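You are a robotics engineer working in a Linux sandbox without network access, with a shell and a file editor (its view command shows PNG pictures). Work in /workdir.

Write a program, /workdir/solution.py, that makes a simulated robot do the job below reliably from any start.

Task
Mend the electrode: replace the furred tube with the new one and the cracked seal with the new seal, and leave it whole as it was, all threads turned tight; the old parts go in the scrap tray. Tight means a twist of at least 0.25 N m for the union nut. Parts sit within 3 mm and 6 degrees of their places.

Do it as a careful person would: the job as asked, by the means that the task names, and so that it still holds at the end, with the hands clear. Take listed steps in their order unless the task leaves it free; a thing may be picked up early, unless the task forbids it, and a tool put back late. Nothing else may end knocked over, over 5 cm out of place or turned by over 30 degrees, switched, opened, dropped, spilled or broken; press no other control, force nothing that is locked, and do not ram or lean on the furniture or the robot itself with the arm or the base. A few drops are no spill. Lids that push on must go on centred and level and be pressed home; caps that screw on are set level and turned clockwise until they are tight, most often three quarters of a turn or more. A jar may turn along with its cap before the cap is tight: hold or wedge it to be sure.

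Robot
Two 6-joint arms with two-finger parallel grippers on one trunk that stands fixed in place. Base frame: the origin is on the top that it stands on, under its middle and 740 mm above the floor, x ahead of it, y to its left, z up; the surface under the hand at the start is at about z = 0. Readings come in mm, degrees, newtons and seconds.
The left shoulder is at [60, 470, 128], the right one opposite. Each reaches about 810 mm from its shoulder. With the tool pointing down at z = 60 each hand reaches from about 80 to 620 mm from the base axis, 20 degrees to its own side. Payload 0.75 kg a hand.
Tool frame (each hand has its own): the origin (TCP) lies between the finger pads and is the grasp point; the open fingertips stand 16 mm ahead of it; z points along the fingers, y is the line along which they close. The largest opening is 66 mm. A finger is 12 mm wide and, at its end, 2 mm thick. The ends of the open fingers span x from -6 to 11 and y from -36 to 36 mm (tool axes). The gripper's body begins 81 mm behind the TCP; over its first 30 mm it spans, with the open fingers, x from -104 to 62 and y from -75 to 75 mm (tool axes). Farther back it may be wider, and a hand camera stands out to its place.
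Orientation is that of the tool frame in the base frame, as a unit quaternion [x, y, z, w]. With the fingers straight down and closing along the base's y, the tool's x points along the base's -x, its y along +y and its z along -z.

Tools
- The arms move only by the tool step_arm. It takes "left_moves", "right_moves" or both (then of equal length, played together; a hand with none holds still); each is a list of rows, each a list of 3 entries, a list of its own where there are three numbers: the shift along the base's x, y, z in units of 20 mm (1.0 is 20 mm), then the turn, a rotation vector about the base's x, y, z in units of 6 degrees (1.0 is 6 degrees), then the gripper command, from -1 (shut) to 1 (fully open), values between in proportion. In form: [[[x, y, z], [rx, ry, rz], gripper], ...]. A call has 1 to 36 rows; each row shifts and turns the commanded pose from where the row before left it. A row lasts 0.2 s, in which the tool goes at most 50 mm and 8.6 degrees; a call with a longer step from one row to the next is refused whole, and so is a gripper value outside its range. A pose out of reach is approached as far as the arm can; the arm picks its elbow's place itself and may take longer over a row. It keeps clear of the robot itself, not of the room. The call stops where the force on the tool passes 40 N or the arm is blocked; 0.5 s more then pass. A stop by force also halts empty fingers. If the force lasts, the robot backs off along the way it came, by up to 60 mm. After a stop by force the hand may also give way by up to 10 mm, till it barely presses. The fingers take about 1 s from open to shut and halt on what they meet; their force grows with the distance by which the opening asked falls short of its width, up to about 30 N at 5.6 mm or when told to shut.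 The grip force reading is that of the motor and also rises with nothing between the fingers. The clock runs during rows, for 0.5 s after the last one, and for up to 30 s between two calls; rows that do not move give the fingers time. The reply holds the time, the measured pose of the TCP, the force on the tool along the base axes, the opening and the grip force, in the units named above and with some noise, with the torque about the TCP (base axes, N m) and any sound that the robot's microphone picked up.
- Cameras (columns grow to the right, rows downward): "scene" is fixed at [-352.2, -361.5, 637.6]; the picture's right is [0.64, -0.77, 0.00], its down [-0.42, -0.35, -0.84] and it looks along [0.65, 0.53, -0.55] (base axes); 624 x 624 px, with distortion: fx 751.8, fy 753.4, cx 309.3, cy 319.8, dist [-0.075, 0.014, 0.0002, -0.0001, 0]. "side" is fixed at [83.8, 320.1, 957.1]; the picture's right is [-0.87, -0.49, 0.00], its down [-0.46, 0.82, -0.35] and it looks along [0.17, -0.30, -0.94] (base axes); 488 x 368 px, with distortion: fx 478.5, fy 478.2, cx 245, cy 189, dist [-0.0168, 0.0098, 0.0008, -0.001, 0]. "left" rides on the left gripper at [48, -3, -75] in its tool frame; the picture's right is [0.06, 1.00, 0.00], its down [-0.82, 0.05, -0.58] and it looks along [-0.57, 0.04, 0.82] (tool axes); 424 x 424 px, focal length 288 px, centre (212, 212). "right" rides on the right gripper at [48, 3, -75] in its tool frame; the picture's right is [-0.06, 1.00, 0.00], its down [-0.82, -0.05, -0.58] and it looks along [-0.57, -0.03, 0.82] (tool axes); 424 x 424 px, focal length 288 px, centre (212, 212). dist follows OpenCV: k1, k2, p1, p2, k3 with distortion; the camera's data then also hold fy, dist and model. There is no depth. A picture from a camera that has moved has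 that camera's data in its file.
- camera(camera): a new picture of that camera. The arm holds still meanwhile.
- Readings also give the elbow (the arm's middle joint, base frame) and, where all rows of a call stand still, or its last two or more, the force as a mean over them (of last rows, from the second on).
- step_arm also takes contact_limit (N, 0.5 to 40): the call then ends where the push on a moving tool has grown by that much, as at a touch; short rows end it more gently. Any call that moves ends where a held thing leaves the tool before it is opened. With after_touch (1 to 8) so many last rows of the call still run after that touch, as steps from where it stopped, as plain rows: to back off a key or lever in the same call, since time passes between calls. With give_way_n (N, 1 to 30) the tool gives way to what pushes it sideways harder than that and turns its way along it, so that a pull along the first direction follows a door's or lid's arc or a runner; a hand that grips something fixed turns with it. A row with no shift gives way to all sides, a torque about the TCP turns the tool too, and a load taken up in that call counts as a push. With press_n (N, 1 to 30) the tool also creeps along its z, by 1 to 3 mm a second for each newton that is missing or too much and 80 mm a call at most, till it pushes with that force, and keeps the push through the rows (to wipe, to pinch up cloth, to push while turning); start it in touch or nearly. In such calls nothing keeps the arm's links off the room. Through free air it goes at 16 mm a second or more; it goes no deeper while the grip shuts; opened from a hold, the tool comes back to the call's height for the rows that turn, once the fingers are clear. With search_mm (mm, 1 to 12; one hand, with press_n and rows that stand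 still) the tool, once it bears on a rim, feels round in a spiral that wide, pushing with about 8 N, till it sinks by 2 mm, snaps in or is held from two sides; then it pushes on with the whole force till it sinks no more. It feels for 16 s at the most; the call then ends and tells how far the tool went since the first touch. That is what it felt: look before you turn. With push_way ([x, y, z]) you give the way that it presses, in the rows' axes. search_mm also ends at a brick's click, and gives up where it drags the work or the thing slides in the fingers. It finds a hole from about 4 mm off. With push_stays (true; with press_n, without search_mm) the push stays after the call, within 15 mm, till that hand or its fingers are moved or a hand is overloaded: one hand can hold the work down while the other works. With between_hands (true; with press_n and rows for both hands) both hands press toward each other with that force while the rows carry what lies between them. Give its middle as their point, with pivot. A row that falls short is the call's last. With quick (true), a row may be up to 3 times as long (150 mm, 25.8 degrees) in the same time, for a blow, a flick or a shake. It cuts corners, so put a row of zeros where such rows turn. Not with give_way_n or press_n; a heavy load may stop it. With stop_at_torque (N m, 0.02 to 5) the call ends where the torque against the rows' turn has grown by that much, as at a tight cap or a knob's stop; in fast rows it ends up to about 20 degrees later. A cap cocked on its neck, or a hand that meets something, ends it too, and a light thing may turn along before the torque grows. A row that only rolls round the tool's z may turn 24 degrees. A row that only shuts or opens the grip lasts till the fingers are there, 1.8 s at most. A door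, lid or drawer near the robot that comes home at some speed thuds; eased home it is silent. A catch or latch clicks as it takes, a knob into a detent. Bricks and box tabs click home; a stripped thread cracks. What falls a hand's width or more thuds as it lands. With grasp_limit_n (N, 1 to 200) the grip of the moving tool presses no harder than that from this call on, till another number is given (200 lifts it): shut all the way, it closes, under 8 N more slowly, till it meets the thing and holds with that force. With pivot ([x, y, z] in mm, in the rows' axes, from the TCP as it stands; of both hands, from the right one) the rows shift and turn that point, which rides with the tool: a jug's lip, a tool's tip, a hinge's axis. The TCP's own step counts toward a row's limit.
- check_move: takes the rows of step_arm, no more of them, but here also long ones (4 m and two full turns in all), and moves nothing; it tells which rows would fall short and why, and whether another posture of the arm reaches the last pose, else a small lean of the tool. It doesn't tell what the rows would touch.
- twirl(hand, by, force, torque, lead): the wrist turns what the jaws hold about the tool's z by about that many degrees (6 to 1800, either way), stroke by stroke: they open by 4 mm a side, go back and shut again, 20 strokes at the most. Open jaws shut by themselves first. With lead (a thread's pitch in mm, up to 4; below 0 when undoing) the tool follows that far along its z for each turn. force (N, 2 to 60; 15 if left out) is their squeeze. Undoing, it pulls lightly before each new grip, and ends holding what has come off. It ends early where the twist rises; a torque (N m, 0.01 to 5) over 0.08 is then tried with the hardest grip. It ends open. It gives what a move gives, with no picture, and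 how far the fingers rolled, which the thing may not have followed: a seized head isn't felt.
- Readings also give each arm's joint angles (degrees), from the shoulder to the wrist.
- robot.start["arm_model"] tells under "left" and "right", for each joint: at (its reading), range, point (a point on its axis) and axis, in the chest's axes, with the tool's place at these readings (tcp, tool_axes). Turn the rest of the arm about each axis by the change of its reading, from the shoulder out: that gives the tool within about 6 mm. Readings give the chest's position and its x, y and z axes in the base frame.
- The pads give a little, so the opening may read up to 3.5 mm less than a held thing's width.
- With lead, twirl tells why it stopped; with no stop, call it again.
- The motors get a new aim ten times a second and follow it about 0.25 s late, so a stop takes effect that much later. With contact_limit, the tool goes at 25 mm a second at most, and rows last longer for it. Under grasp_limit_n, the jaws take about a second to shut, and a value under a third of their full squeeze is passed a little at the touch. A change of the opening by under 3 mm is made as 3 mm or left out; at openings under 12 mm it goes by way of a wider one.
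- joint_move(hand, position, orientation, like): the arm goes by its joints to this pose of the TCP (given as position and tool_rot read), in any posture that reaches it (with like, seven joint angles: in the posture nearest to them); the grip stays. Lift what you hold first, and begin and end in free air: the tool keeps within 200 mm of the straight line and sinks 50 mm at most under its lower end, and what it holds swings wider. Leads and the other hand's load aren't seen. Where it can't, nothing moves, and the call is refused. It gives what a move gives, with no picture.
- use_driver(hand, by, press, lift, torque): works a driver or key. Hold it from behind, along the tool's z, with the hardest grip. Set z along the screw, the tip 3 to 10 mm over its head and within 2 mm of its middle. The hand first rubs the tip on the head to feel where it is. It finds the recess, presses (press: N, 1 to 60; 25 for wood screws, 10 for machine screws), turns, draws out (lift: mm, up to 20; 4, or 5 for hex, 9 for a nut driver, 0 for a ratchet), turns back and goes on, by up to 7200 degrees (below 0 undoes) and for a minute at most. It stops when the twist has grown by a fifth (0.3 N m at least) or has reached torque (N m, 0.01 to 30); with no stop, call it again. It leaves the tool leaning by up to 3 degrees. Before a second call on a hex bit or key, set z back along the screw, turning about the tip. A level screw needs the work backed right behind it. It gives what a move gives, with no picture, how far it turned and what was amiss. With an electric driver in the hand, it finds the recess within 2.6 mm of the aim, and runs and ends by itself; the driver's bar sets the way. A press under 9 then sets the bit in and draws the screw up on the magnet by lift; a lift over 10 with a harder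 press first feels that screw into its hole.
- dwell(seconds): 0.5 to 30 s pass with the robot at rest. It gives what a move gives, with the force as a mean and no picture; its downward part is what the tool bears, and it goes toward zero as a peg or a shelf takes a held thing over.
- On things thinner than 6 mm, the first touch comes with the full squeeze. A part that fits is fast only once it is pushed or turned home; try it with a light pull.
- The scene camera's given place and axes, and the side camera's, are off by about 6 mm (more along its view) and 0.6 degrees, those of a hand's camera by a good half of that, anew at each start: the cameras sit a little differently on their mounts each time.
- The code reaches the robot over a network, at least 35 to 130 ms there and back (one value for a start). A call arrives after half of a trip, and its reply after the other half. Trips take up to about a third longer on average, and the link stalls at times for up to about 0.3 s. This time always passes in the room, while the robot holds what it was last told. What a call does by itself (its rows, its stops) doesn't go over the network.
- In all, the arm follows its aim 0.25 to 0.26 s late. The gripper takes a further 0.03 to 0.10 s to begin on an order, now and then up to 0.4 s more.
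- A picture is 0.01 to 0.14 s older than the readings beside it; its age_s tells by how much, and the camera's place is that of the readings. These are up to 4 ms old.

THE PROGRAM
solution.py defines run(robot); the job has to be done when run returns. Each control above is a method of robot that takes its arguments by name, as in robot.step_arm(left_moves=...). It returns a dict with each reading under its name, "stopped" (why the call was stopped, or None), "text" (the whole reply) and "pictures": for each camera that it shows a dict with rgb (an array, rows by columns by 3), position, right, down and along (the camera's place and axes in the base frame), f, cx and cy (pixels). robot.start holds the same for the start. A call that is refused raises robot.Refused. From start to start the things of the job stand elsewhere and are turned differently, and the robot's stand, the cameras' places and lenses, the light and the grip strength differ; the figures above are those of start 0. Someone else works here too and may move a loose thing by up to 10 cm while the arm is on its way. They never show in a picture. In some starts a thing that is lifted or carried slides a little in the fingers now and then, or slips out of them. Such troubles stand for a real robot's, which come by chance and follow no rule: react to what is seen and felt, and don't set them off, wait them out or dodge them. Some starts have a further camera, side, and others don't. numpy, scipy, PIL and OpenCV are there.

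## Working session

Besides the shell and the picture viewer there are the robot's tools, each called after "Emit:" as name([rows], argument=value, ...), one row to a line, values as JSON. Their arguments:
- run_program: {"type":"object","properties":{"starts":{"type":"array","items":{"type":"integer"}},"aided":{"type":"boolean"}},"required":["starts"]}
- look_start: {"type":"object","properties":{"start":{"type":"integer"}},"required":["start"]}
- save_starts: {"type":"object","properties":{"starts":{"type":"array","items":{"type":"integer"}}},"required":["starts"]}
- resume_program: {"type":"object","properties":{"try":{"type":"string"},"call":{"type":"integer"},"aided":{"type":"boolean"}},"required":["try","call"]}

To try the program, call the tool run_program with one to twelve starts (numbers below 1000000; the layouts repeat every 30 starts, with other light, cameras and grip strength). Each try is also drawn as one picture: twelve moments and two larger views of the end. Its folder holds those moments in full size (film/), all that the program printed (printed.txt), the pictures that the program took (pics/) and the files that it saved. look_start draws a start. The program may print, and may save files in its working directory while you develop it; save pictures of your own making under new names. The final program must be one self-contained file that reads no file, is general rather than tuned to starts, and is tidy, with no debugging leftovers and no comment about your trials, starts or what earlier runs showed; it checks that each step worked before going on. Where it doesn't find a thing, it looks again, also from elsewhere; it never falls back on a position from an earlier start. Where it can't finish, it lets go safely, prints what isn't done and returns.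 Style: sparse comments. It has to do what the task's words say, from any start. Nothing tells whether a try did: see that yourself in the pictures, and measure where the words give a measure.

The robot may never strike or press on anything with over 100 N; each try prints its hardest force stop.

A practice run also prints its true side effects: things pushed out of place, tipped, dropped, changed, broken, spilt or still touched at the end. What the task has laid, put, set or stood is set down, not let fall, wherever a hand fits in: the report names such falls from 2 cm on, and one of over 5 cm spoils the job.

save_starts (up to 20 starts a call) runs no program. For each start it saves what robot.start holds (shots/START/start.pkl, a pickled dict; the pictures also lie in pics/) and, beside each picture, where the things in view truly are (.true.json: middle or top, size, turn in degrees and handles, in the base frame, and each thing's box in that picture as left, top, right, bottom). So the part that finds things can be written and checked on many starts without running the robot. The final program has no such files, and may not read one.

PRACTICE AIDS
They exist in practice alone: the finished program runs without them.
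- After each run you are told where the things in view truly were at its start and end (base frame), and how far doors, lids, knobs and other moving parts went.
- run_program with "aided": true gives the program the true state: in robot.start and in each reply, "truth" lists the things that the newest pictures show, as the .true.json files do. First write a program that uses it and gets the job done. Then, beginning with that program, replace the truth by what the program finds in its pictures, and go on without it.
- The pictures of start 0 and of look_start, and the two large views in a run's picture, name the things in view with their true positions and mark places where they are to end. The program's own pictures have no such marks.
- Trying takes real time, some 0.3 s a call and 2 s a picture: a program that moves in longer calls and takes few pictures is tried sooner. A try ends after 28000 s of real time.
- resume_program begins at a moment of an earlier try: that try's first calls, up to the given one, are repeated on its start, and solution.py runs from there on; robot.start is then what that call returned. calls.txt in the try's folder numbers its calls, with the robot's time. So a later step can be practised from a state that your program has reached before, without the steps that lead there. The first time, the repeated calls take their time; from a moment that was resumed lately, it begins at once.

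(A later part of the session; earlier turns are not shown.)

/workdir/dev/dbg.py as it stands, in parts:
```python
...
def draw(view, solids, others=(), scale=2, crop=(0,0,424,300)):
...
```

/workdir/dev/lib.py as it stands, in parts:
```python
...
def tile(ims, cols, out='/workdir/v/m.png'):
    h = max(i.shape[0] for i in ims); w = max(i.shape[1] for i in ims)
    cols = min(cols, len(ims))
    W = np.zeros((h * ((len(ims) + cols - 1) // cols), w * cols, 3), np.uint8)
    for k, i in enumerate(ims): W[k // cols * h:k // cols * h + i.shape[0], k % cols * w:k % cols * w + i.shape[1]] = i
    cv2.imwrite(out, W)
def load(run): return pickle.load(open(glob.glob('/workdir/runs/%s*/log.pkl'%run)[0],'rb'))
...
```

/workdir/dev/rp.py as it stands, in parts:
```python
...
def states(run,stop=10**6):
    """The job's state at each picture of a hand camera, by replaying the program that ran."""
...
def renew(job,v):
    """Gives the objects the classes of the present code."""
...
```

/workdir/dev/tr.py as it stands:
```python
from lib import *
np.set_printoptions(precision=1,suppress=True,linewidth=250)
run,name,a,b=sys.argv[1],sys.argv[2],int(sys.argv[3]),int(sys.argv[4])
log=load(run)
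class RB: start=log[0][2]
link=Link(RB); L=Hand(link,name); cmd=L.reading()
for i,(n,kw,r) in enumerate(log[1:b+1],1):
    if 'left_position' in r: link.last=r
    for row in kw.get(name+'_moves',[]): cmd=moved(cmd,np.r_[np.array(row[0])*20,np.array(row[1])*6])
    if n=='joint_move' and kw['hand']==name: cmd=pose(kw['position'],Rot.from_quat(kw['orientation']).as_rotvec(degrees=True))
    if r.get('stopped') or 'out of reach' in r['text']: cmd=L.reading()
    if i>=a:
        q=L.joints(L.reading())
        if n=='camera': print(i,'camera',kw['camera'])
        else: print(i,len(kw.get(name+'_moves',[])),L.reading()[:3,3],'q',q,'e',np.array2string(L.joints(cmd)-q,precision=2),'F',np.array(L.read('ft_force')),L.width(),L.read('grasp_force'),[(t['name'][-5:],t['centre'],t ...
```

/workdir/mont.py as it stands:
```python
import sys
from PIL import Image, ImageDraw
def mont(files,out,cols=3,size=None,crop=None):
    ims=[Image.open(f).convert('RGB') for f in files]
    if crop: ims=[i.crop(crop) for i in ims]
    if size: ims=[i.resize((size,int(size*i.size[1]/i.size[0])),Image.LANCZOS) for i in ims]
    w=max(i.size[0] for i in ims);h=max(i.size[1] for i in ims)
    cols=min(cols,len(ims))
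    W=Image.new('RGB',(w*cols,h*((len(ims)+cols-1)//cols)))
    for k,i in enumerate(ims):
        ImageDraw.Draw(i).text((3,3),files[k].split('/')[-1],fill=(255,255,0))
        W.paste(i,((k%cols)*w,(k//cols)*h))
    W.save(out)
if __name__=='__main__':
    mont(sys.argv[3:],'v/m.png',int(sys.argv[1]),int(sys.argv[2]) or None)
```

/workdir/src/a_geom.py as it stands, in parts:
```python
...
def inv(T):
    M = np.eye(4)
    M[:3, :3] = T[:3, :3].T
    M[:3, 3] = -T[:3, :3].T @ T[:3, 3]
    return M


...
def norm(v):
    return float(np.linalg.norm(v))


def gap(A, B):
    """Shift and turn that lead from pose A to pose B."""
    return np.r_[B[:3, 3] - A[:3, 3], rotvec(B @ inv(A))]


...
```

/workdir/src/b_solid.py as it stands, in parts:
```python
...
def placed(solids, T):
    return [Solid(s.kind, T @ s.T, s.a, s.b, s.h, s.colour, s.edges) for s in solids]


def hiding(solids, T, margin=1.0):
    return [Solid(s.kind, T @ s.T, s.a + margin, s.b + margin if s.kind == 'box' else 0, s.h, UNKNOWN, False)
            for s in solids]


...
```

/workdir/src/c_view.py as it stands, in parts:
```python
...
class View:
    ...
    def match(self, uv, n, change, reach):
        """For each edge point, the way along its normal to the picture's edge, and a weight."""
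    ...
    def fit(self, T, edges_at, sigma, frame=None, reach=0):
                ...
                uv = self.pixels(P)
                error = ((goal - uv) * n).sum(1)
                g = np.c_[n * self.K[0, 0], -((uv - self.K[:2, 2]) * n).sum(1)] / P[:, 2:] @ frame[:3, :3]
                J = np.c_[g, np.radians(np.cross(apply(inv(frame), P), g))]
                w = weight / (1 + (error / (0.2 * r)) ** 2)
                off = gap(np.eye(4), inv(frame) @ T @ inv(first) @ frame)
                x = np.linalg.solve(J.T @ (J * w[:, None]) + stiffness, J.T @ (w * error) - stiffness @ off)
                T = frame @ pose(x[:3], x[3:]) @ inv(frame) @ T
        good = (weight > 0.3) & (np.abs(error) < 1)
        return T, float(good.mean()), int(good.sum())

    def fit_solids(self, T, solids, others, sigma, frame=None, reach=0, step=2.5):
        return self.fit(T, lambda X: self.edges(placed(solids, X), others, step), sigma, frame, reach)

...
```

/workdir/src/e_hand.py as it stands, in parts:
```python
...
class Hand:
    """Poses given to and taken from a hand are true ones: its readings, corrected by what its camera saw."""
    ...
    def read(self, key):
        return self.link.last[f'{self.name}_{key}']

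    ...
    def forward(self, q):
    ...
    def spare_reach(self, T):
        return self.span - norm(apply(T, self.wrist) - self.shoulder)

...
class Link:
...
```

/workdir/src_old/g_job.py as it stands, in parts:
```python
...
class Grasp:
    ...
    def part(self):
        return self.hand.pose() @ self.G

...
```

```bash
cd /workdir && python mont.py 2 640 runs/024_start40/fit_0163_179.jpg runs/024_start40/fit_0163_180.jpg runs/024_start1/fit_0176_139.jpg runs/024_start1/fit_0174_136.jpg; cd dev; python tr.py 024_start36 left 252 280 shank | cut -c1-230; python tr.py 024_start1 left 174 180 'new seal' | cut -c1-230; python tr.py 024_start54 right 100 103 | cut -c1-400
```

```text
252 6 [194.3 339.9 113.6] q [ 39.8 -37.  145.2   4.4  62.   -9.7] e [ 1.41  2.73 -1.25 -1.24 -1.8   5.8 ] F [-0.1  2.1  6.1] 65.8 0.1 [('shank', [201.0, 332.0, 53.0], 0)]  
253 camera left
254 5 [194.5 341.  102.6] q [ 39.1 -36.4 147.2   5.   59.2 -10.9] e [ 1.97  3.19 -1.25 -1.61 -2.12  6.69] F [0.3 1.7 6.2] 34.8 0.1 [('shank', [201.0, 332.0, 53.0], 0)]  
255 1 [195.8 339.8 102.4] q [ 38.6 -36.1 147.1   5.6  58.8 -12.8] e [ 1.86  2.76 -1.98 -1.44 -1.95  6.62] F [-6.7  3.7 -2.3] 34.8 0.0 [('shank', [201.0, 332.0, 53.0], 0)]  
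256 1 [197.6 338.3 103.2] q [ 38.8 -35.8 146.8   5.5  58.5 -12.7] e [ 1.79  2.78 -1.98 -1.33 -1.93  6.03] F [-5.2  6.  -0.9] 34.8 0.1 [('shank', [201.0, 332.0, 53.0], 0)]  
257 1 [198.1 337.8 102.9] q [ 38.8 -35.6 146.7   5.5  58.3 -12.6] e [ 1.78  2.87 -2.24 -1.38 -1.81  6.08] F [-6.2  4.6 -1.7] 34.8 0.0 [('shank', [201.0, 332.0, 53.0], 0)]  
258 1 [198.5 337.3 103.1] q [ 38.8 -35.5 146.6   5.5  58.3 -12.6] e [ 1.72  3.03 -2.25 -1.38 -1.77  6.03] F [-6.9  5.1 -1.6] 34.8 0.1 [('shank', [201.0, 332.0, 53.0], 0)]  
259 1 [198.7 337.2 103.3] q [ 38.8 -35.5 146.6   5.5  58.3 -12.6] e [ 1.74  3.09 -2.19 -1.39 -1.79  6.06] F [-6.1  4.  -1.3] 34.8 0.1 [('shank', [201.0, 332.0, 53.0], 0)]  
260 1 [198.9 337.1 103.5] q [ 38.8 -35.4 146.5   5.5  58.4 -12.6] e [ 1.76  3.06 -2.13 -1.39 -1.82  6.07] F [-7.2  4.4 -0.8] 34.8 0.1 [('shank', [201.0, 332.0, 53.0], 0)]  
261 1 [199.7 336.5 102.6] q [ 38.9 -35.4 146.7   5.4  57.8 -12.5] e [ 1.64  2.38 -1.29 -1.26 -1.74  6.15] F [ 1.5 -0.1  5.1] 34.8 0.1 [('shank', [201.0, 332.0, 53.0], 0)]  
262 1 [200.  336.2 102.9] q [ 38.9 -35.3 146.6   5.4  57.8 -12.4] e [ 1.66  2.92 -2.23 -1.34 -1.23  5.96] F [-5.1  4.1 -4. ] 34.8 0.1 [('shank', [201.0, 332.0, 53.0], 0)]  
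263 1 [200.1 336.1 103.1] q [ 38.8 -35.4 146.6   5.6  57.7 -12.7] e [ 1.77  3.   -2.26 -1.47 -1.16  6.24] F [-4.5  5.4 -4. ] 34.8 0.1 [('shank', [201.0, 332.0, 53.0], 0)]  
264 1 [200.2 336.1 103.1] q [ 38.8 -35.4 146.6   5.6  57.7 -12.7] e [ 1.77  2.98 -2.24 -1.45 -1.16  6.18] F [-5.2  4.6 -4.4] 34.8 0.1 [('shank', [201.0, 332.0, 53.0], 0)]  
265 1 [200.3 336.  103.3] q [ 38.8 -35.3 146.6   5.6  57.8 -12.7] e [ 1.77  2.96 -2.19 -1.45 -1.2   6.17] F [-3.9  3.9 -3.1] 34.8 0.0 [('shank', [201.0, 332.0, 53.0], 0)]  
266 1 [200.4 335.9 103.4] q [ 38.8 -35.3 146.5   5.6  57.8 -12.7] e [ 1.76  2.94 -2.16 -1.45 -1.2   6.16] F [-4.7  3.5 -3.2] 34.8 0.0 [('shank', [201.0, 332.0, 53.0], 0)]  
267 1 [200.5 335.8 103.5] q [ 38.8 -35.3 146.5   5.6  57.8 -12.7] e [ 1.76  2.91 -2.12 -1.44 -1.21  6.15] F [-4.2  3.9 -2.2] 34.8 0.1 [('shank', [201.0, 332.0, 53.0], 0)]  
268 1 [199.9 336.5 102.2] q [ 38.9 -35.3 146.7   5.4  57.6 -12.5] e [ 1.69  2.32 -1.34 -1.3  -1.61  6.2 ] F [ 0.6 -1.8  4.7] 34.8 0.0 [('shank', [201.0, 332.0, 53.0], 0)]  
269 1 [200.1 336.3 102.3] q [ 38.8 -35.1 146.6   5.5  57.7 -12.5] e [ 1.74  2.77 -2.25 -1.37 -1.18  6.  ] F [-4.6  4.9 -4.1] 34.8 0.1 [('shank', [201.0, 332.0, 53.0], 0)]  
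270 1 [200.3 336.1 102.7] q [ 38.9 -35.2 146.6   5.4  57.7 -12.5] e [ 1.69  2.83 -2.22 -1.34 -1.14  5.99] F [-4.7  4.5 -4.3] 34.8 0.0 [('shank', [201.0, 332.0, 53.0], 0)]  
271 1 [200.2 335.9 102.8] q [ 39.  -35.2 146.6   5.4  57.7 -12.4] e [ 1.62  2.83 -2.2  -1.33 -1.16  5.91] F [-4.5  4.  -3.7] 34.8 0.0 [('shank', [201.0, 332.0, 53.0], 0)]  
272 1 [200.3 335.8 103. ] q [ 39.  -35.2 146.5   5.4  57.8 -12.4] e [ 1.62  2.81 -2.15 -1.33 -1.19  5.93] F [-4.   3.2 -2.8] 34.8 0.2 [('shank', [201.0, 332.0, 53.0], 0)]  
273 1 [200.4 335.7 103.1] q [ 39.  -35.2 146.5   5.4  57.8 -12.4] e [ 1.61  2.79 -2.12 -1.33 -1.19  5.92] F [-3.9  4.6 -2.7] 34.8 0.1 [('shank', [201.0, 332.0, 53.0], 0)]  
274 1 [199.9 336.1 101.5] q [ 38.9 -35.1 146.7   5.5  57.5 -12.4] e [ 1.63  2.11 -1.36 -1.34 -1.48  6.17] F [ 2.2 -2.1  4.6] 34.8 0.0 [('shank', [201.0, 332.0, 53.0], 0)]  
275 1 [198.  339.4 104.4] q [ 37.5 -36.6 147.1   6.6  58.4 -18.3] e [ 1.7   1.73 -1.45 -1.32 -1.31  6.02] F [ 5.6 -7.6 -0.8] 34.8 0.1 [('shank', [201.0, 332.0, 53.0], 0)]  
276 3 [197.1 339.4 104.2] q [ 37.5 -36.6 147.1   6.7  58.6 -18.3] e [ 1.7   1.72 -1.47 -1.49 -1.5   6.09] F [ 1.9 -2.3  0.4] 19.0 9.5 [('shank', [201.0, 332.0, 53.0], 0)]  
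277 3 [197.3 339.9 104. ] q [ 37.6 -36.6 147.1   6.5  58.6 -18.2] e [ 1.61  1.7  -1.48 -1.22 -1.5   5.99] F [ 5.8 -1.8 -1.9] 35.1 0.0 [('shank', [201.0, 332.0, 53.0], 0)]  
278 1 [198.2 336.9 102.6] q [ 38.2 -35.2 146.6   6.4  58.5 -15.1] e [ 1.92  2.72 -2.06 -1.69 -2.05  6.9 ] F [-5.1  6.4 -0.7] 35.1 0.0 [('shank', [201.0, 332.0, 53.0], 0)]  
279 1 [199.  336.8 100.8] q [ 38.5 -35.1 146.9   6.   57.7 -13.7] e [ 1.77  2.04 -1.44 -1.45 -1.71  6.69] F [ 6.  -3.8  2.8] 35.1 0.0 [('shank', [201.0, 332.0, 53.0], 0)]  
280 1 [199.8 336.4 101.5] q [ 38.4 -35.2 146.8   6.1  57.6 -13.9] e [ 2.07  2.78 -2.44 -1.8  -1.02  7.03] F [-5.4  4.2 -3.4] 35.1 0.0 [('shank', [201.0, 332.0, 53.0], 0)]  
174 camera left
175 7 [152.  -43.6  44. ] q [ 73.8  29.5  86.2  20.7  51.4 -13.8] e [-0.22  0.15 -0.13  0.72 -0.07 -0.86] F [ 0.6 -1.7  4.9] 66.0 0.0 [(' seal', [147.0, -51.0, 14.0], 19)]  
176 camera left
177 3 [155.1 -47.8  34.8] q [ 73.5  31.2  85.3  21.1  50.8 -14.9] e [-0.27 -0.06 -0.41  0.65 -0.56 -0.35] F [-2.2  9.   2.7] 50.0 0.0 [(' seal', [147.0, -51.0, 14.0], 19)]  
178 1 [155.1 -47.1  34.3] q [ 73.4  31.2  85.3  21.3  51.1 -14.9] e [ 0.1  -0.88 -0.46  0.09  0.38 -0.01] F [ 1.1 -1.5  0.1] 50.0 0.1 [(' seal', [147.0, -51.0, 14.0], 19)]  
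179 1 [155.6 -46.5  34.1] q [ 73.4  31.2  85.4  21.2  50.9 -15. ] e [ 0.02 -0.71 -0.67  0.09  0.08  0.06] F [0.5 1.3 1.3] 50.0 0.1 [(' seal', [147.0, -51.0, 14.0], 19)]  
180 3 [154.1 -46.7  34.4] q [ 73.6  31.2  85.3  20.8  51.1 -14.7] e [-0.23 -0.72 -0.54  0.46 -0.1  -0.27] F [0.4 2.1 1.4] 41.0 7.5 [(' seal', [147.0, -51.0, 14.0], 19)]  
100 1 [ 109.9 -378.2  207.9] q [ 67.5 -70.4 140.2  -3.2  85.    5.7] e [-1.64  0.86  0.05  0.73 -0.29 -1.52] F [-1.8 -4.6  4.6] 7.7 20.2 []  
101 camera right
102 11 [ 165.  -316.3   86.7] q [ 82.8 -38.8 155.8 -31.5  54.6  80.9] e [-0.42  0.48  0.14 -0.41 -0.45 -0.13] F [-2.6 -0.4  6.3] 7.7 20.5 []  
103 19 [ 139.1 -324.    37.5] q [ 95.2 -31.7 163.9 -38.7  47.5 102.6] e [0. 0. 0. 0. 0. 0.] F [-1.3 -0.9 11. ] 7.7 20.7 []  ["right hand out of reach, approached as far as the arm can: row 18 (row 18: the arm would meet the robot's body; short by 3.0 mm and 0.0 degrees)"]
```

View /workdir/v/m.png

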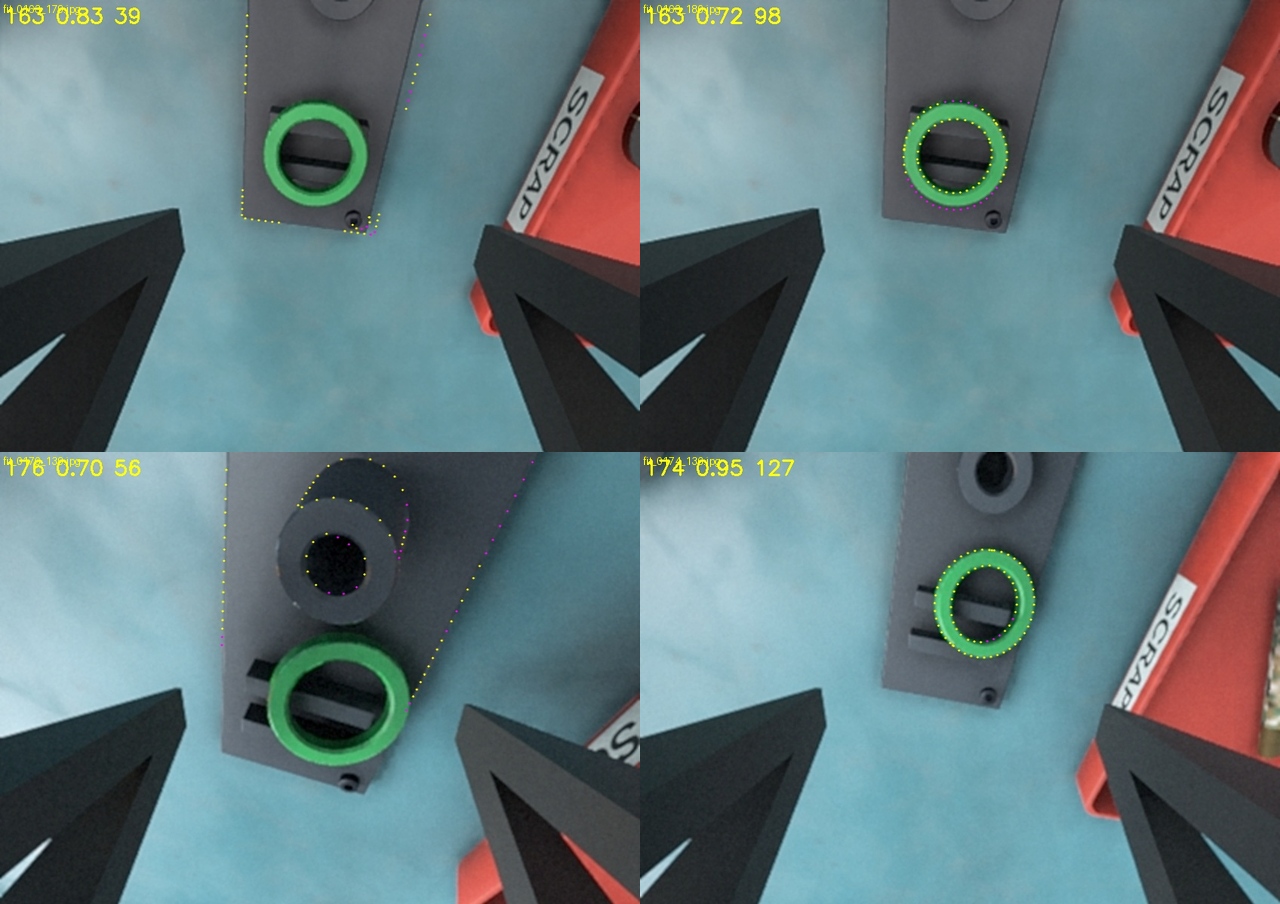

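```bash
cd /workdir/dev && cat > t_sight.py <<'E'
from rp import *
import re
np.set_printoptions(precision=1,suppress=True,linewidth=250)
for f in sorted(glob.glob('/workdir/runs/02[24]_*/notes.txt')):
    last={}; 
    for l in open(f):
        m=re.match(r'(\d+) sight (\w+) (\w+) ([\d.]+) (\d+) \[([^\]]*)\]',l)
        if m:
            e=np.array(eval(m[6])); k=m[2]
            if k in last and (norm(e[:3]-last[k][:3])>4.5 or float(m[4])<0.62) and np.abs(e[3:]-last[k][3:]).max()<2: print(f.split('/')[-2],m[1],k,m[3],m[4],m[5],e-last[k])
            last[k]=e
E
python t_sight.py
```

```text
022_start10 164 stand 1 0.74 43 [ 2.2 -2.3 -7.6 -0.5 -0.4 -0. ]
024_start1 174 stand g 0.58 42 [-0.2 -0.7  0.   0.   0.   0. ]
024_start33 83 holder 11 0.69 253 [ 2.9  5.1 -2.   0.8  0.4  1.9]
024_start33 87 holder 6 0.59 174 [ 0.8 -0.6 -0.3 -0.   0.1 -0.2]
024_start33 148 holder 6 0.59 142 [ 2.   3.7 -1.7 -1.4  0.9 -0.2]
024_start33 152 holder 6 0.58 141 [-0.3  0.5 -0.1 -0.2 -0.1  0.1]
024_start33 168 holder 6 0.63 147 [-1.9 -4.   1.2  1.6 -0.8  0.2]
024_start33 186 holder 6 0.61 105 [ 1.8  0.3 -1.  -0.6  0.7 -0.4]
024_start37 210 holder g 0.54 57 [ 0.2 -0.2 -0.2  0.  -0.  -0. ]
024_start40 163 stand g 0.83 39 [ 2.8 -5.1 -9.9 -0.   0.   0. ]
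024_start54 87 holder 11 0.78 311 [-9.4 -3.  -1.8  0.4 -1.9  0.9]
```

```bash
cd /workdir && python - <<'E'
import re
p='src/c_view.py'; s=open(p).read()
s=s.replace("""        good = (weight > 0.3) & (np.abs(error) < 1)
        return T, float(good.mean()), int(good.sum())""","""        good = np.minimum(1.5 * weight, 1) * (np.abs(error) < 1)
        return T, float(good.mean()), float(good.sum())""")
open(p,'w').write(s)
E
cd dev && cat > t_g.py <<'E'
from rp import *
np.set_printoptions(precision=1,suppress=True,linewidth=250)
for run,calls in (('024_start40',[163]),('022_start10',[164]),('024_start1',[174,176]),('024_start44',[234]),('024_start33',[83,87,148,186])):
    S,ns=states(run,max(calls)+1)
    for c in calls:
        job,v=renew(*S[c]); site=job.stand if c in(163,164,174,176) else job.holder
        solids=placed(site.solids(),inv(site.T)); others=[]
        if job.held: others=hiding(job.held.part.solids, inv(job.held.hand.mount) @ job.held.G,2)
        for reach in (0,12,24):
            T,sh,n=v.fit_solids(inv(v.T)@site.T,solids,others,[6]*3+[0.12 if site is job.stand else 2]*3,reach=reach)
            print(run,c,reach,round(sh,2),round(n),gap(v.T,site.T@inv(T)))
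E
python t_g.py
```

```text
Traceback (most recent call last):
  File "old", line 1319, in run
  File "old", line 1347, in run
  File "old", line 1270, in fit_seal
  File "old", line 1245, in spot_seal
  File "old", line 1132, in spot
old.Trouble: the new seal is not where it was

024_start40 163 0 0.77 36 [ 2.8 -5.1 -9.9 -0.  -0.  -0. ]
024_start40 163 12 1.0 51 [ 3.6  0.2 -0.7 -0.  -0.   0. ]
024_start40 163 24 1.0 51 [ 3.6  0.2 -0.7 -0.  -0.   0. ]
022_start10 164 0 0.78 45 [ 2.7 -3.2 -8.  -0.  -0.  -0. ]
022_start10 164 12 0.85 53 [ 3.4  0.1 -1.2 -0.  -0.   0. ]
022_start10 164 24 0.85 53 [ 3.4  0.1 -1.2 -0.  -0.   0. ]
024_start1 174 0 0.58 42 [-0.3 -0.7  0.  -0.  -0.   0. ]
024_start1 174 12 0.61 44 [-0.2 -0.8 -0.3 -0.  -0.   0. ]
024_start1 174 24 0.61 44 [-0.2 -0.8 -0.3 -0.  -0.   0. ]
024_start1 176 0 0.42 31 [-1.7 -0.2 -1.2 -0.   0.  -0. ]
024_start1 176 12 0.69 55 [-1.8  2.7 -1.3 -0.  -0.  -0. ]
024_start1 176 24 0.69 55 [-1.8  2.7 -1.3 -0.  -0.  -0. ]
Traceback (most recent call last):
  File "old", line 1319, in run
  File "old", line 1347, in run
  File "old", line 1115, in return_head
  File "old", line 931, in approach
  File "old", line 928, in arrive
  File "old", line 870, in sight
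old.Trouble: lost sight of the holder

024_start44 234 0 1.0 17 [-0.6 -0.5  0.5 -0.  -0.1 -0.7]
024_start44 234 12 1.0 17 [-0.6 -0.5  0.6 -0.  -0.1 -0.8]
024_start44 234 24 1.0 17 [-0.6 -0.5  0.6 -0.  -0.1 -0.8]
024_start33 83 0 0.49 171 [-8.8 -0.7 -3.3  0.3 -4.4  0.9]
024_start33 83 12 0.66 247 [ 3.8  4.5 -0.8 -1.1 -0.7  0.9]
024_start33 83 24 0.66 247 [ 3.8  4.5 -0.8 -1.1 -0.7  0.9]
024_start33 87 0 0.58 170 [ 0.7 -0.5 -0.3 -0.   0.1 -0.2]
024_start33 87 12 0.59 172 [ 0.7 -0.5 -0.3 -0.   0.1 -0.2]
024_start33 87 24 0.59 172 [ 0.7 -0.5 -0.3 -0.   0.1 -0.2]
024_start33 148 0 0.61 147 [ 2.6  5.4  0.  -1.5  0.9 -0.3]
024_start33 148 12 0.61 148 [ 2.7  5.4  0.  -1.5  0.9 -0.3]
024_start33 148 24 0.61 148 [ 2.7  5.4  0.  -1.5  0.9 -0.3]
024_start33 186 0 0.56 95 [ 2.1  1.2 -0.2 -0.7  0.7 -0.4]
024_start33 186 12 0.56 95 [ 2.2  1.1 -0.2 -0.6  0.7 -0.4]
024_start33 186 24 0.56 95 [ 2.2  1.1 -0.2 -0.6  0.7 -0.4]
```

```bash
cd /workdir && ls runs/024_start33/fit_0087* runs/024_start33/fit_0186* runs/024_start33/fit_001* | tr '\n' ' '; grep -E "sight holder" runs/024_start33/notes.txt | cut -c1-90 | head -30; python mont.py 2 640 $(ls runs/024_start33/fit_0087* | head -1) $(ls runs/024_start33/fit_0083* | tail -1) $(ls runs/024_start33/fit_0186* | tail -1) $(ls runs/024_start33/fit_0148* | tail -1)
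```

```text
runs/024_start33/fit_0011_025.jpg runs/024_start33/fit_0011_026.jpg runs/024_start33/fit_0011_027.jpg runs/024_start33/fit_0011_028.jpg runs/024_start33/fit_0011_029.jpg runs/024_start33/fit_0011_030.jpg runs/024_start33/fit_0011_031.jpg runs/024_start33/fit_0011_032.jpg runs/024_start33/fit_0011_033.jpg runs/024_start33/fit_0011_034.jpg runs/024_start33/fit_0011_035.jpg runs/024_start33/fit_0011_036.jpg runs/024_start33/fit_0011_037.jpg runs/024_start33/fit_0011_038.jpg runs/024_start33/fit_0011_039.jpg runs/024_start33/fit_0011_040.jpg runs/024_start33/fit_0011_041.jpg runs/024_start33/fit_0011_042.jpg runs/024_start33/fit_0014_043.jpg runs/024_start33/fit_0018_044.jpg runs/024_start33/fit_0018_045.jpg runs/024_start33/fit_0018_046.jpg runs/024_start33/fit_0018_047.jpg runs/024_start33/fit_0018_048.jpg runs/024_start33/fit_0018_049.jpg runs/024_start33/fit_0018_050.jpg runs/024_start33/fit_0018_051.jpg runs/024_start33/fit_0018_052.jpg runs/024_start33/fit_0018_053.jpg runs/024_start33/fit_0018_054.jpg runs/024_start33/fit_0018_055.jpg runs/024_start33/fit_0018_056.jpg runs/024_start33/fit_0018_057.jpg runs/024_start33/fit_0018_058.jpg runs/024_start33/fit_0018_059.jpg runs/024_start33/fit_0018_060.jpg runs/024_start33/fit_0018_061.jpg runs/024_start33/fit_0087_101.jpg runs/024_start33/fit_0087_102.jpg runs/024_start33/fit_0087_103.jpg runs/024_start33/fit_0087_104.jpg runs/024_start33/fit_0087_105.jpg runs/024_start33/fit_0087_106.jpg runs/024_start33/fit_0087_107.jpg runs/024_start33/fit_0186_214.jpg runs/024_start33/fit_0186_215.jpg runs/024_start33/fit_0186_216.jpg runs/024_start33/fit_0186_217.jpg runs/024_start33/fit_0186_218.jpg runs/024_start33/fit_0186_219.jpg runs/024_start33/fit_0186_220.jpg runs/024_start33/fit_0186_221.jpg 18 sight holder 11 0.95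 267 [0.45, -2.22, -0.74, -1.54, -1.9, -0.3]  tube[140, -112, 49] t
20 sight holder 1 0.97 213 [0.32, -2.56, -0.68, -1.51, -1.88, -0.24]  tube[140, -112, 49] 
23 sight holder 1 0.89 186 [0.59, -2.14, -1.2, -1.59, -1.76, -0.74]  tube[140, -112, 49] t
53 sight holder 1 0.85 181 [0.53, -2.38, 0.28, -1.53, -1.34, -1.0]  tube[140, -112, 49] t0
55 sight holder 1 0.91 151 [0.56, -2.48, 0.39, -1.58, -1.22, -0.87]  tube[140, -112, 49] t
83 sight holder 11 0.69 253 [3.45, 2.63, -1.58, -0.82, -0.84, 1.02]  tube[140, -112, 49] t
85 sight holder 6 0.68 217 [4.17, 3.85, -2.03, -1.32, -0.59, 1.0]  tube[140, -112, 49] t0 
87 sight holder 6 0.59 174 [4.95, 3.23, -2.35, -1.35, -0.49, 0.85]  tube[140, -112, 49] t0
108 sight holder 6 0.63 221 [4.45, 3.86, -2.32, -1.39, -0.47, 0.98]  tube[140, -112, 49] t
110 sight holder 6 0.62 202 [4.73, 3.49, -2.63, -1.41, -0.37, 0.89]  tube[140, -112, 49] t
143 sight holder 6 0.62 147 [2.76, 2.83, -1.64, -0.9, -1.41, 1.26] [-2.37, -2.53, 102.07] 
146 sight holder 6 0.67 162 [3.13, -0.21, -0.66, 0.12, -1.33, 1.24] [0.29, -1.4, 96.15] tu
148 sight holder 6 0.59 142 [5.09, 3.47, -2.34, -1.28, -0.41, 1.03] [0.79, 2.34, 65.78] tu
152 sight holder 6 0.58 141 [4.83, 3.98, -2.47, -1.45, -0.53, 1.09] [-0.31, -0.24, 70.29] 
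168 sight holder 6 0.63 147 [2.98, 0.01, -1.24, 0.12, -1.28, 1.28]  tube[160, 50, 83] t0 s
181 sight holder 6 0.7 153 [4.65, 3.17, -1.63, -1.14, -0.43, 1.17] [1.59, 1.19, 144.53] se
184 sight holder 6 0.69 144 [3.1, 2.72, -0.22, -0.98, -1.19, 1.15] [-0.42, 0.74, 135.43] s
186 sight holder 6 0.61 105 [4.87, 2.99, -1.2, -1.61, -0.45, 0.78] [2.41, 1.39, 86.39] sea
190 sight holder 6 0.68 119 [4.81, 3.14, -0.85, -1.64, -0.61, 0.8] [-0.68, -0.7, 91.36] se
192 sight holder 6 0.69 118 [4.93, 3.54, -1.42, -1.85, -0.76, 0.84] [0.15, 0.06, 88.75] se
197 sight holder 1 0.77 123 [4.01, 2.81, -1.49, -1.68, -1.16, 0.78] [-3.98, -6.85, 85.87] 
208 sight holder 6 0.68 125 [4.56, 2.65, -1.68, -1.43, -0.52, 1.13] [-2.38, -1.64, 86.51] 
219 sight holder 1 0.71 133 [4.63, 2.45, -1.68, -0.61, -0.14, 1.59] [-2.69, -1.17, 86.64] 
230 sight holder 1 0.77 137 [4.37, 2.16, -1.46, -0.39, -0.28, 1.35] [-2.64, -1.49, 86.59] 
235 sight holder 1 0.84 135 [3.78, 1.76, -1.11, 0.09, -0.47, 1.19] [-9.3, -6.37, 93.36] se
246 sight holder 1 0.87 120 [3.7, 2.28, -1.61, -0.49, -0.41, 1.07] [-7.87, -8.47, 86.6] se
257 sight holder g 0.86 119 [3.69, 2.63, -1.36, -0.5, -0.4, 1.09] [-8.01, -7.85, 89.53] se
268 sight holder 1 0.81 121 [3.8, 1.74, -1.17, 0.01, -0.29, 0.93] [-8.23, -8.1, 90.5] seal
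```

View /workdir/v/m.png

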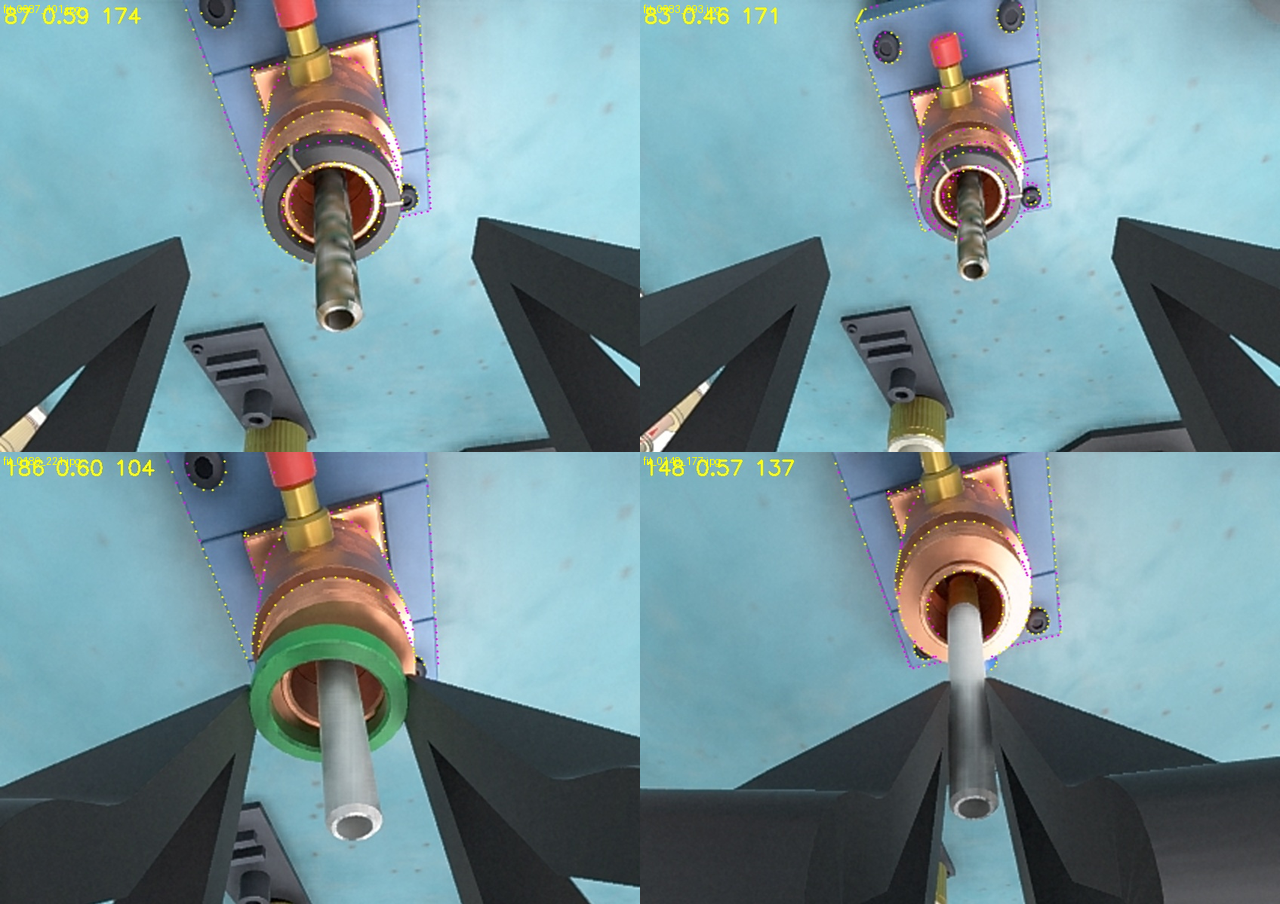

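```bash
cd /workdir/dev && cat > t_g.py <<'E'
from rp import *
np.set_printoptions(precision=2,suppress=True,linewidth=250)
S,ns=states('024_start33',110)
ims=[]
for c in (83,108):
    job,v=renew(*S[c]); site=job.holder
    solids=placed(site.solids(),inv(site.T)); others=[]
    print(v.K[0,0],v.K[:2,2], job.active.mount[:3,3])
    T,sh,n=v.fit_solids(inv(v.T)@site.T,solids,others,[6]*3+[2]*3,reach=24)
    for k in range(3):
        T,sh,n=v.fit_solids(T,solids,others,[6]*3+[2]*3,reach=0); print(sh,n,gap(v.T,site.T@inv(T)))
    ims.append(draw(v,placed(solids,T),others,scale=4,crop=(140,0,300,190)))
tile(ims,2)
E
python t_g.py; grep -h "sight holder" /workdir/runs/02[24]*/notes.txt | awk '{print int($5*10)/10}' | sort | uniq -c
```

```text
288.0 [211.5 211.5] [ 46.84   0.37 -74.82]
0.6577886599141384 244.69738148805948 [ 3.91  4.75 -0.81 -1.21 -0.71  0.95]
0.6582092888765709 244.19564617320782 [ 3.88  4.65 -0.77 -1.19 -0.73  0.98]
0.6591496437755419 245.20366748450158 [ 3.94  4.75 -0.8  -1.21 -0.7   0.95]
288.0 [211.5 211.5] [ 46.84   0.37 -74.82]
0.626099927212078 218.50887459701522 [-0.32  0.61  0.13 -0.04  0.03  0.13]
0.6199435122422579 216.98022928479025 [-0.41  0.62  0.13 -0.04 -0.    0.13]
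0.621806961035626 216.38882244039786 [-0.35  0.62  0.15 -0.05  0.03  0.11]
      4 0.5
     38 0.6
     82 0.7
    197 0.8
     66 0.9
```

View /workdir/v/m.png

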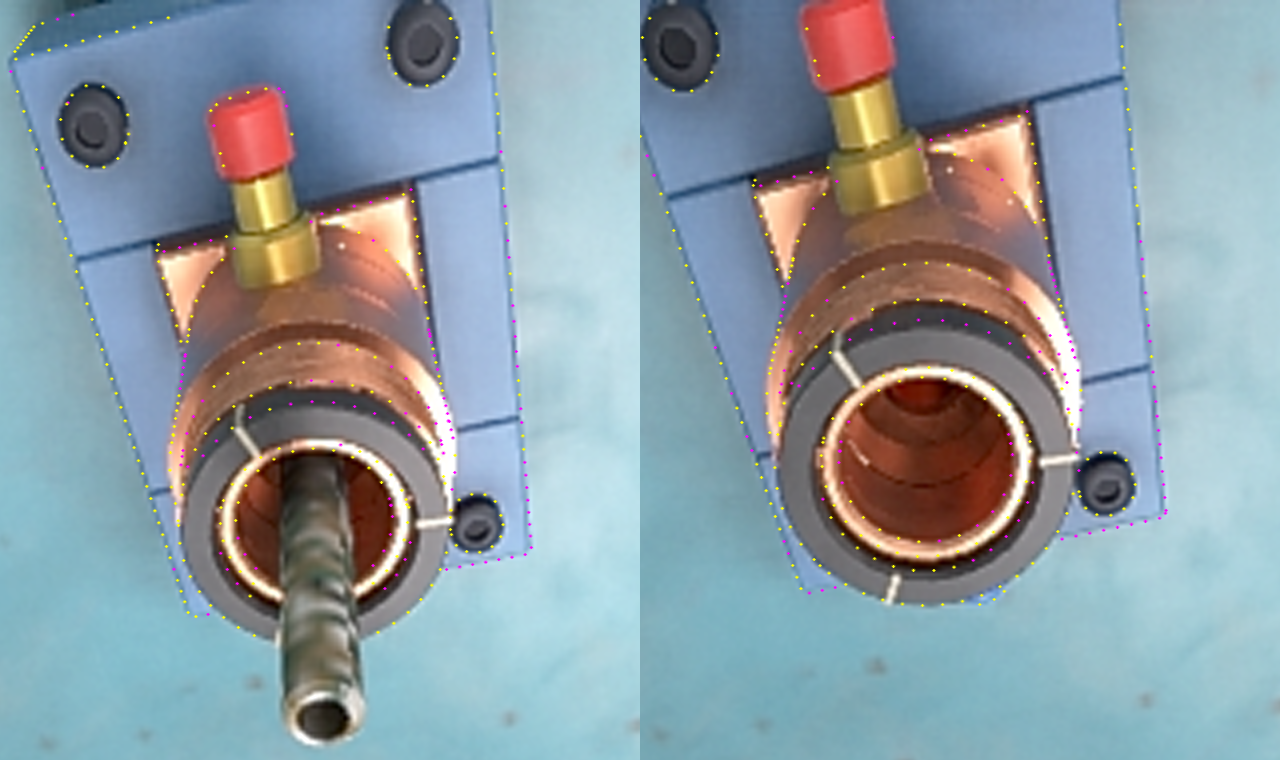

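```bash
cd /workdir/dev && cat > t_a.py <<'E'
from lib import *
np.set_printoptions(precision=1,suppress=True,linewidth=250)
log=load('024_start54')
class RB: start=log[0][2]
link=Link(RB)
for n in ('left','right'):
    h=Hand(link,n); print(h.range.tolist(),h.span,h.wrist,h.shoulder)
for q3 in (0,60,120,140,145,150,155,160,164):
    T,_=h.forward(np.array([60,-30,q3,0,50,0.])); print(q3,round(h.spare_reach(T)))
import collections
for f in sorted(glob.glob('/workdir/runs/02[24]*')):
    L=pickle.load(open(f+'/log.pkl','rb'))
    print(f[-11:],[np.array([r[s+'_joint angles'] for _,_,r in L if s+'_joint angles' in r])[:,3].max() for s in('left','right')],end='; ')
print([ (n,kw) for n,kw,r in log if n=='joint_move'][0], [r['text'][-200:] for n,kw,r in log if n=='joint_move'][0])
E
python t_a.py
```

```text
[[-175.0, 175.0], [-104.0, 70.0], [2.0, 178.0], [-175.0, 175.0], [-105.0, 126.0], [-175.0, 175.0]] 605.872628922521 [  -0.1    0.1 -199.7] [ 59.8 470.1 128. ]
[[-175.0, 175.0], [-104.0, 70.0], [2.0, 178.0], [-175.0, 175.0], [-105.0, 126.0], [-175.0, 175.0]] 605.8240900705451 [  -0.1    0.  -199.7] [  59.8 -469.9  128. ]
0 3
60 54
120 253
140 344
145 368
150 392
155 417
160 443
164 463
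/022_start1 [np.float64(143.8), np.float64(92.5)]; 022_start10 [np.float64(145.9), np.float64(92.3)]; 022_start13 [np.float64(129.0), np.float64(124.6)]; /022_start2 [np.float64(119.9), np.float64(92.5)]; /022_start5 [np.float64(129.5), np.float64(92.5)]; /022_start8 [np.float64(126.3), np.float64(92.3)]; /024_start1 [np.float64(144.5), np.float64(92.3)]; 024_start32 [np.float64(122.9), np.float64(92.4)]; 024_start33 [np.float64(135.6), np.float64(134.0)]; 024_start34 [np.float64(128.9), np.float64(129.0)]; 024_start36 [np.float64(147.1), np.float64(92.3)]; 024_start37 [np.float64(119.8), np.float64(128.6)]; 024_start39 [np.float64(120.9), np.float64(92.4)]; 024_start40 [np.float64(144.9), np.float64(92.5)]; 024_start44 [np.float64(118.6), np.float64(128.7)]; 024_start49 [np.float64(133.7), np.float64(129.2)]; 024_start51 [np.float64(127.7), np.float64(129.1)]; 024_start54 [np.float64(130.5), np.float64(163.8)]; ('joint_move', {'hand': 'left', 'position': [255.21776508842842, 333.2666258132838, 325.85617426708416], 'orientation': [0.30068334277742753, 0.9536457792302655, -0.0036712127928272393, 0.011652352943570185]})  0.1
right_joint angles: [9.7, -11.2, 0.0, 88.6, -0.1, 103.2, 9.5]
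right_elbow: [59.9, -469.9, 434.0]
chest position: [-0.2, 0.1, 128.0]
chest axes: [[1.0, 0.0, 0.0], [0.0, 1.0, 0.0], [0.0, 0.0, 1.0]]
```

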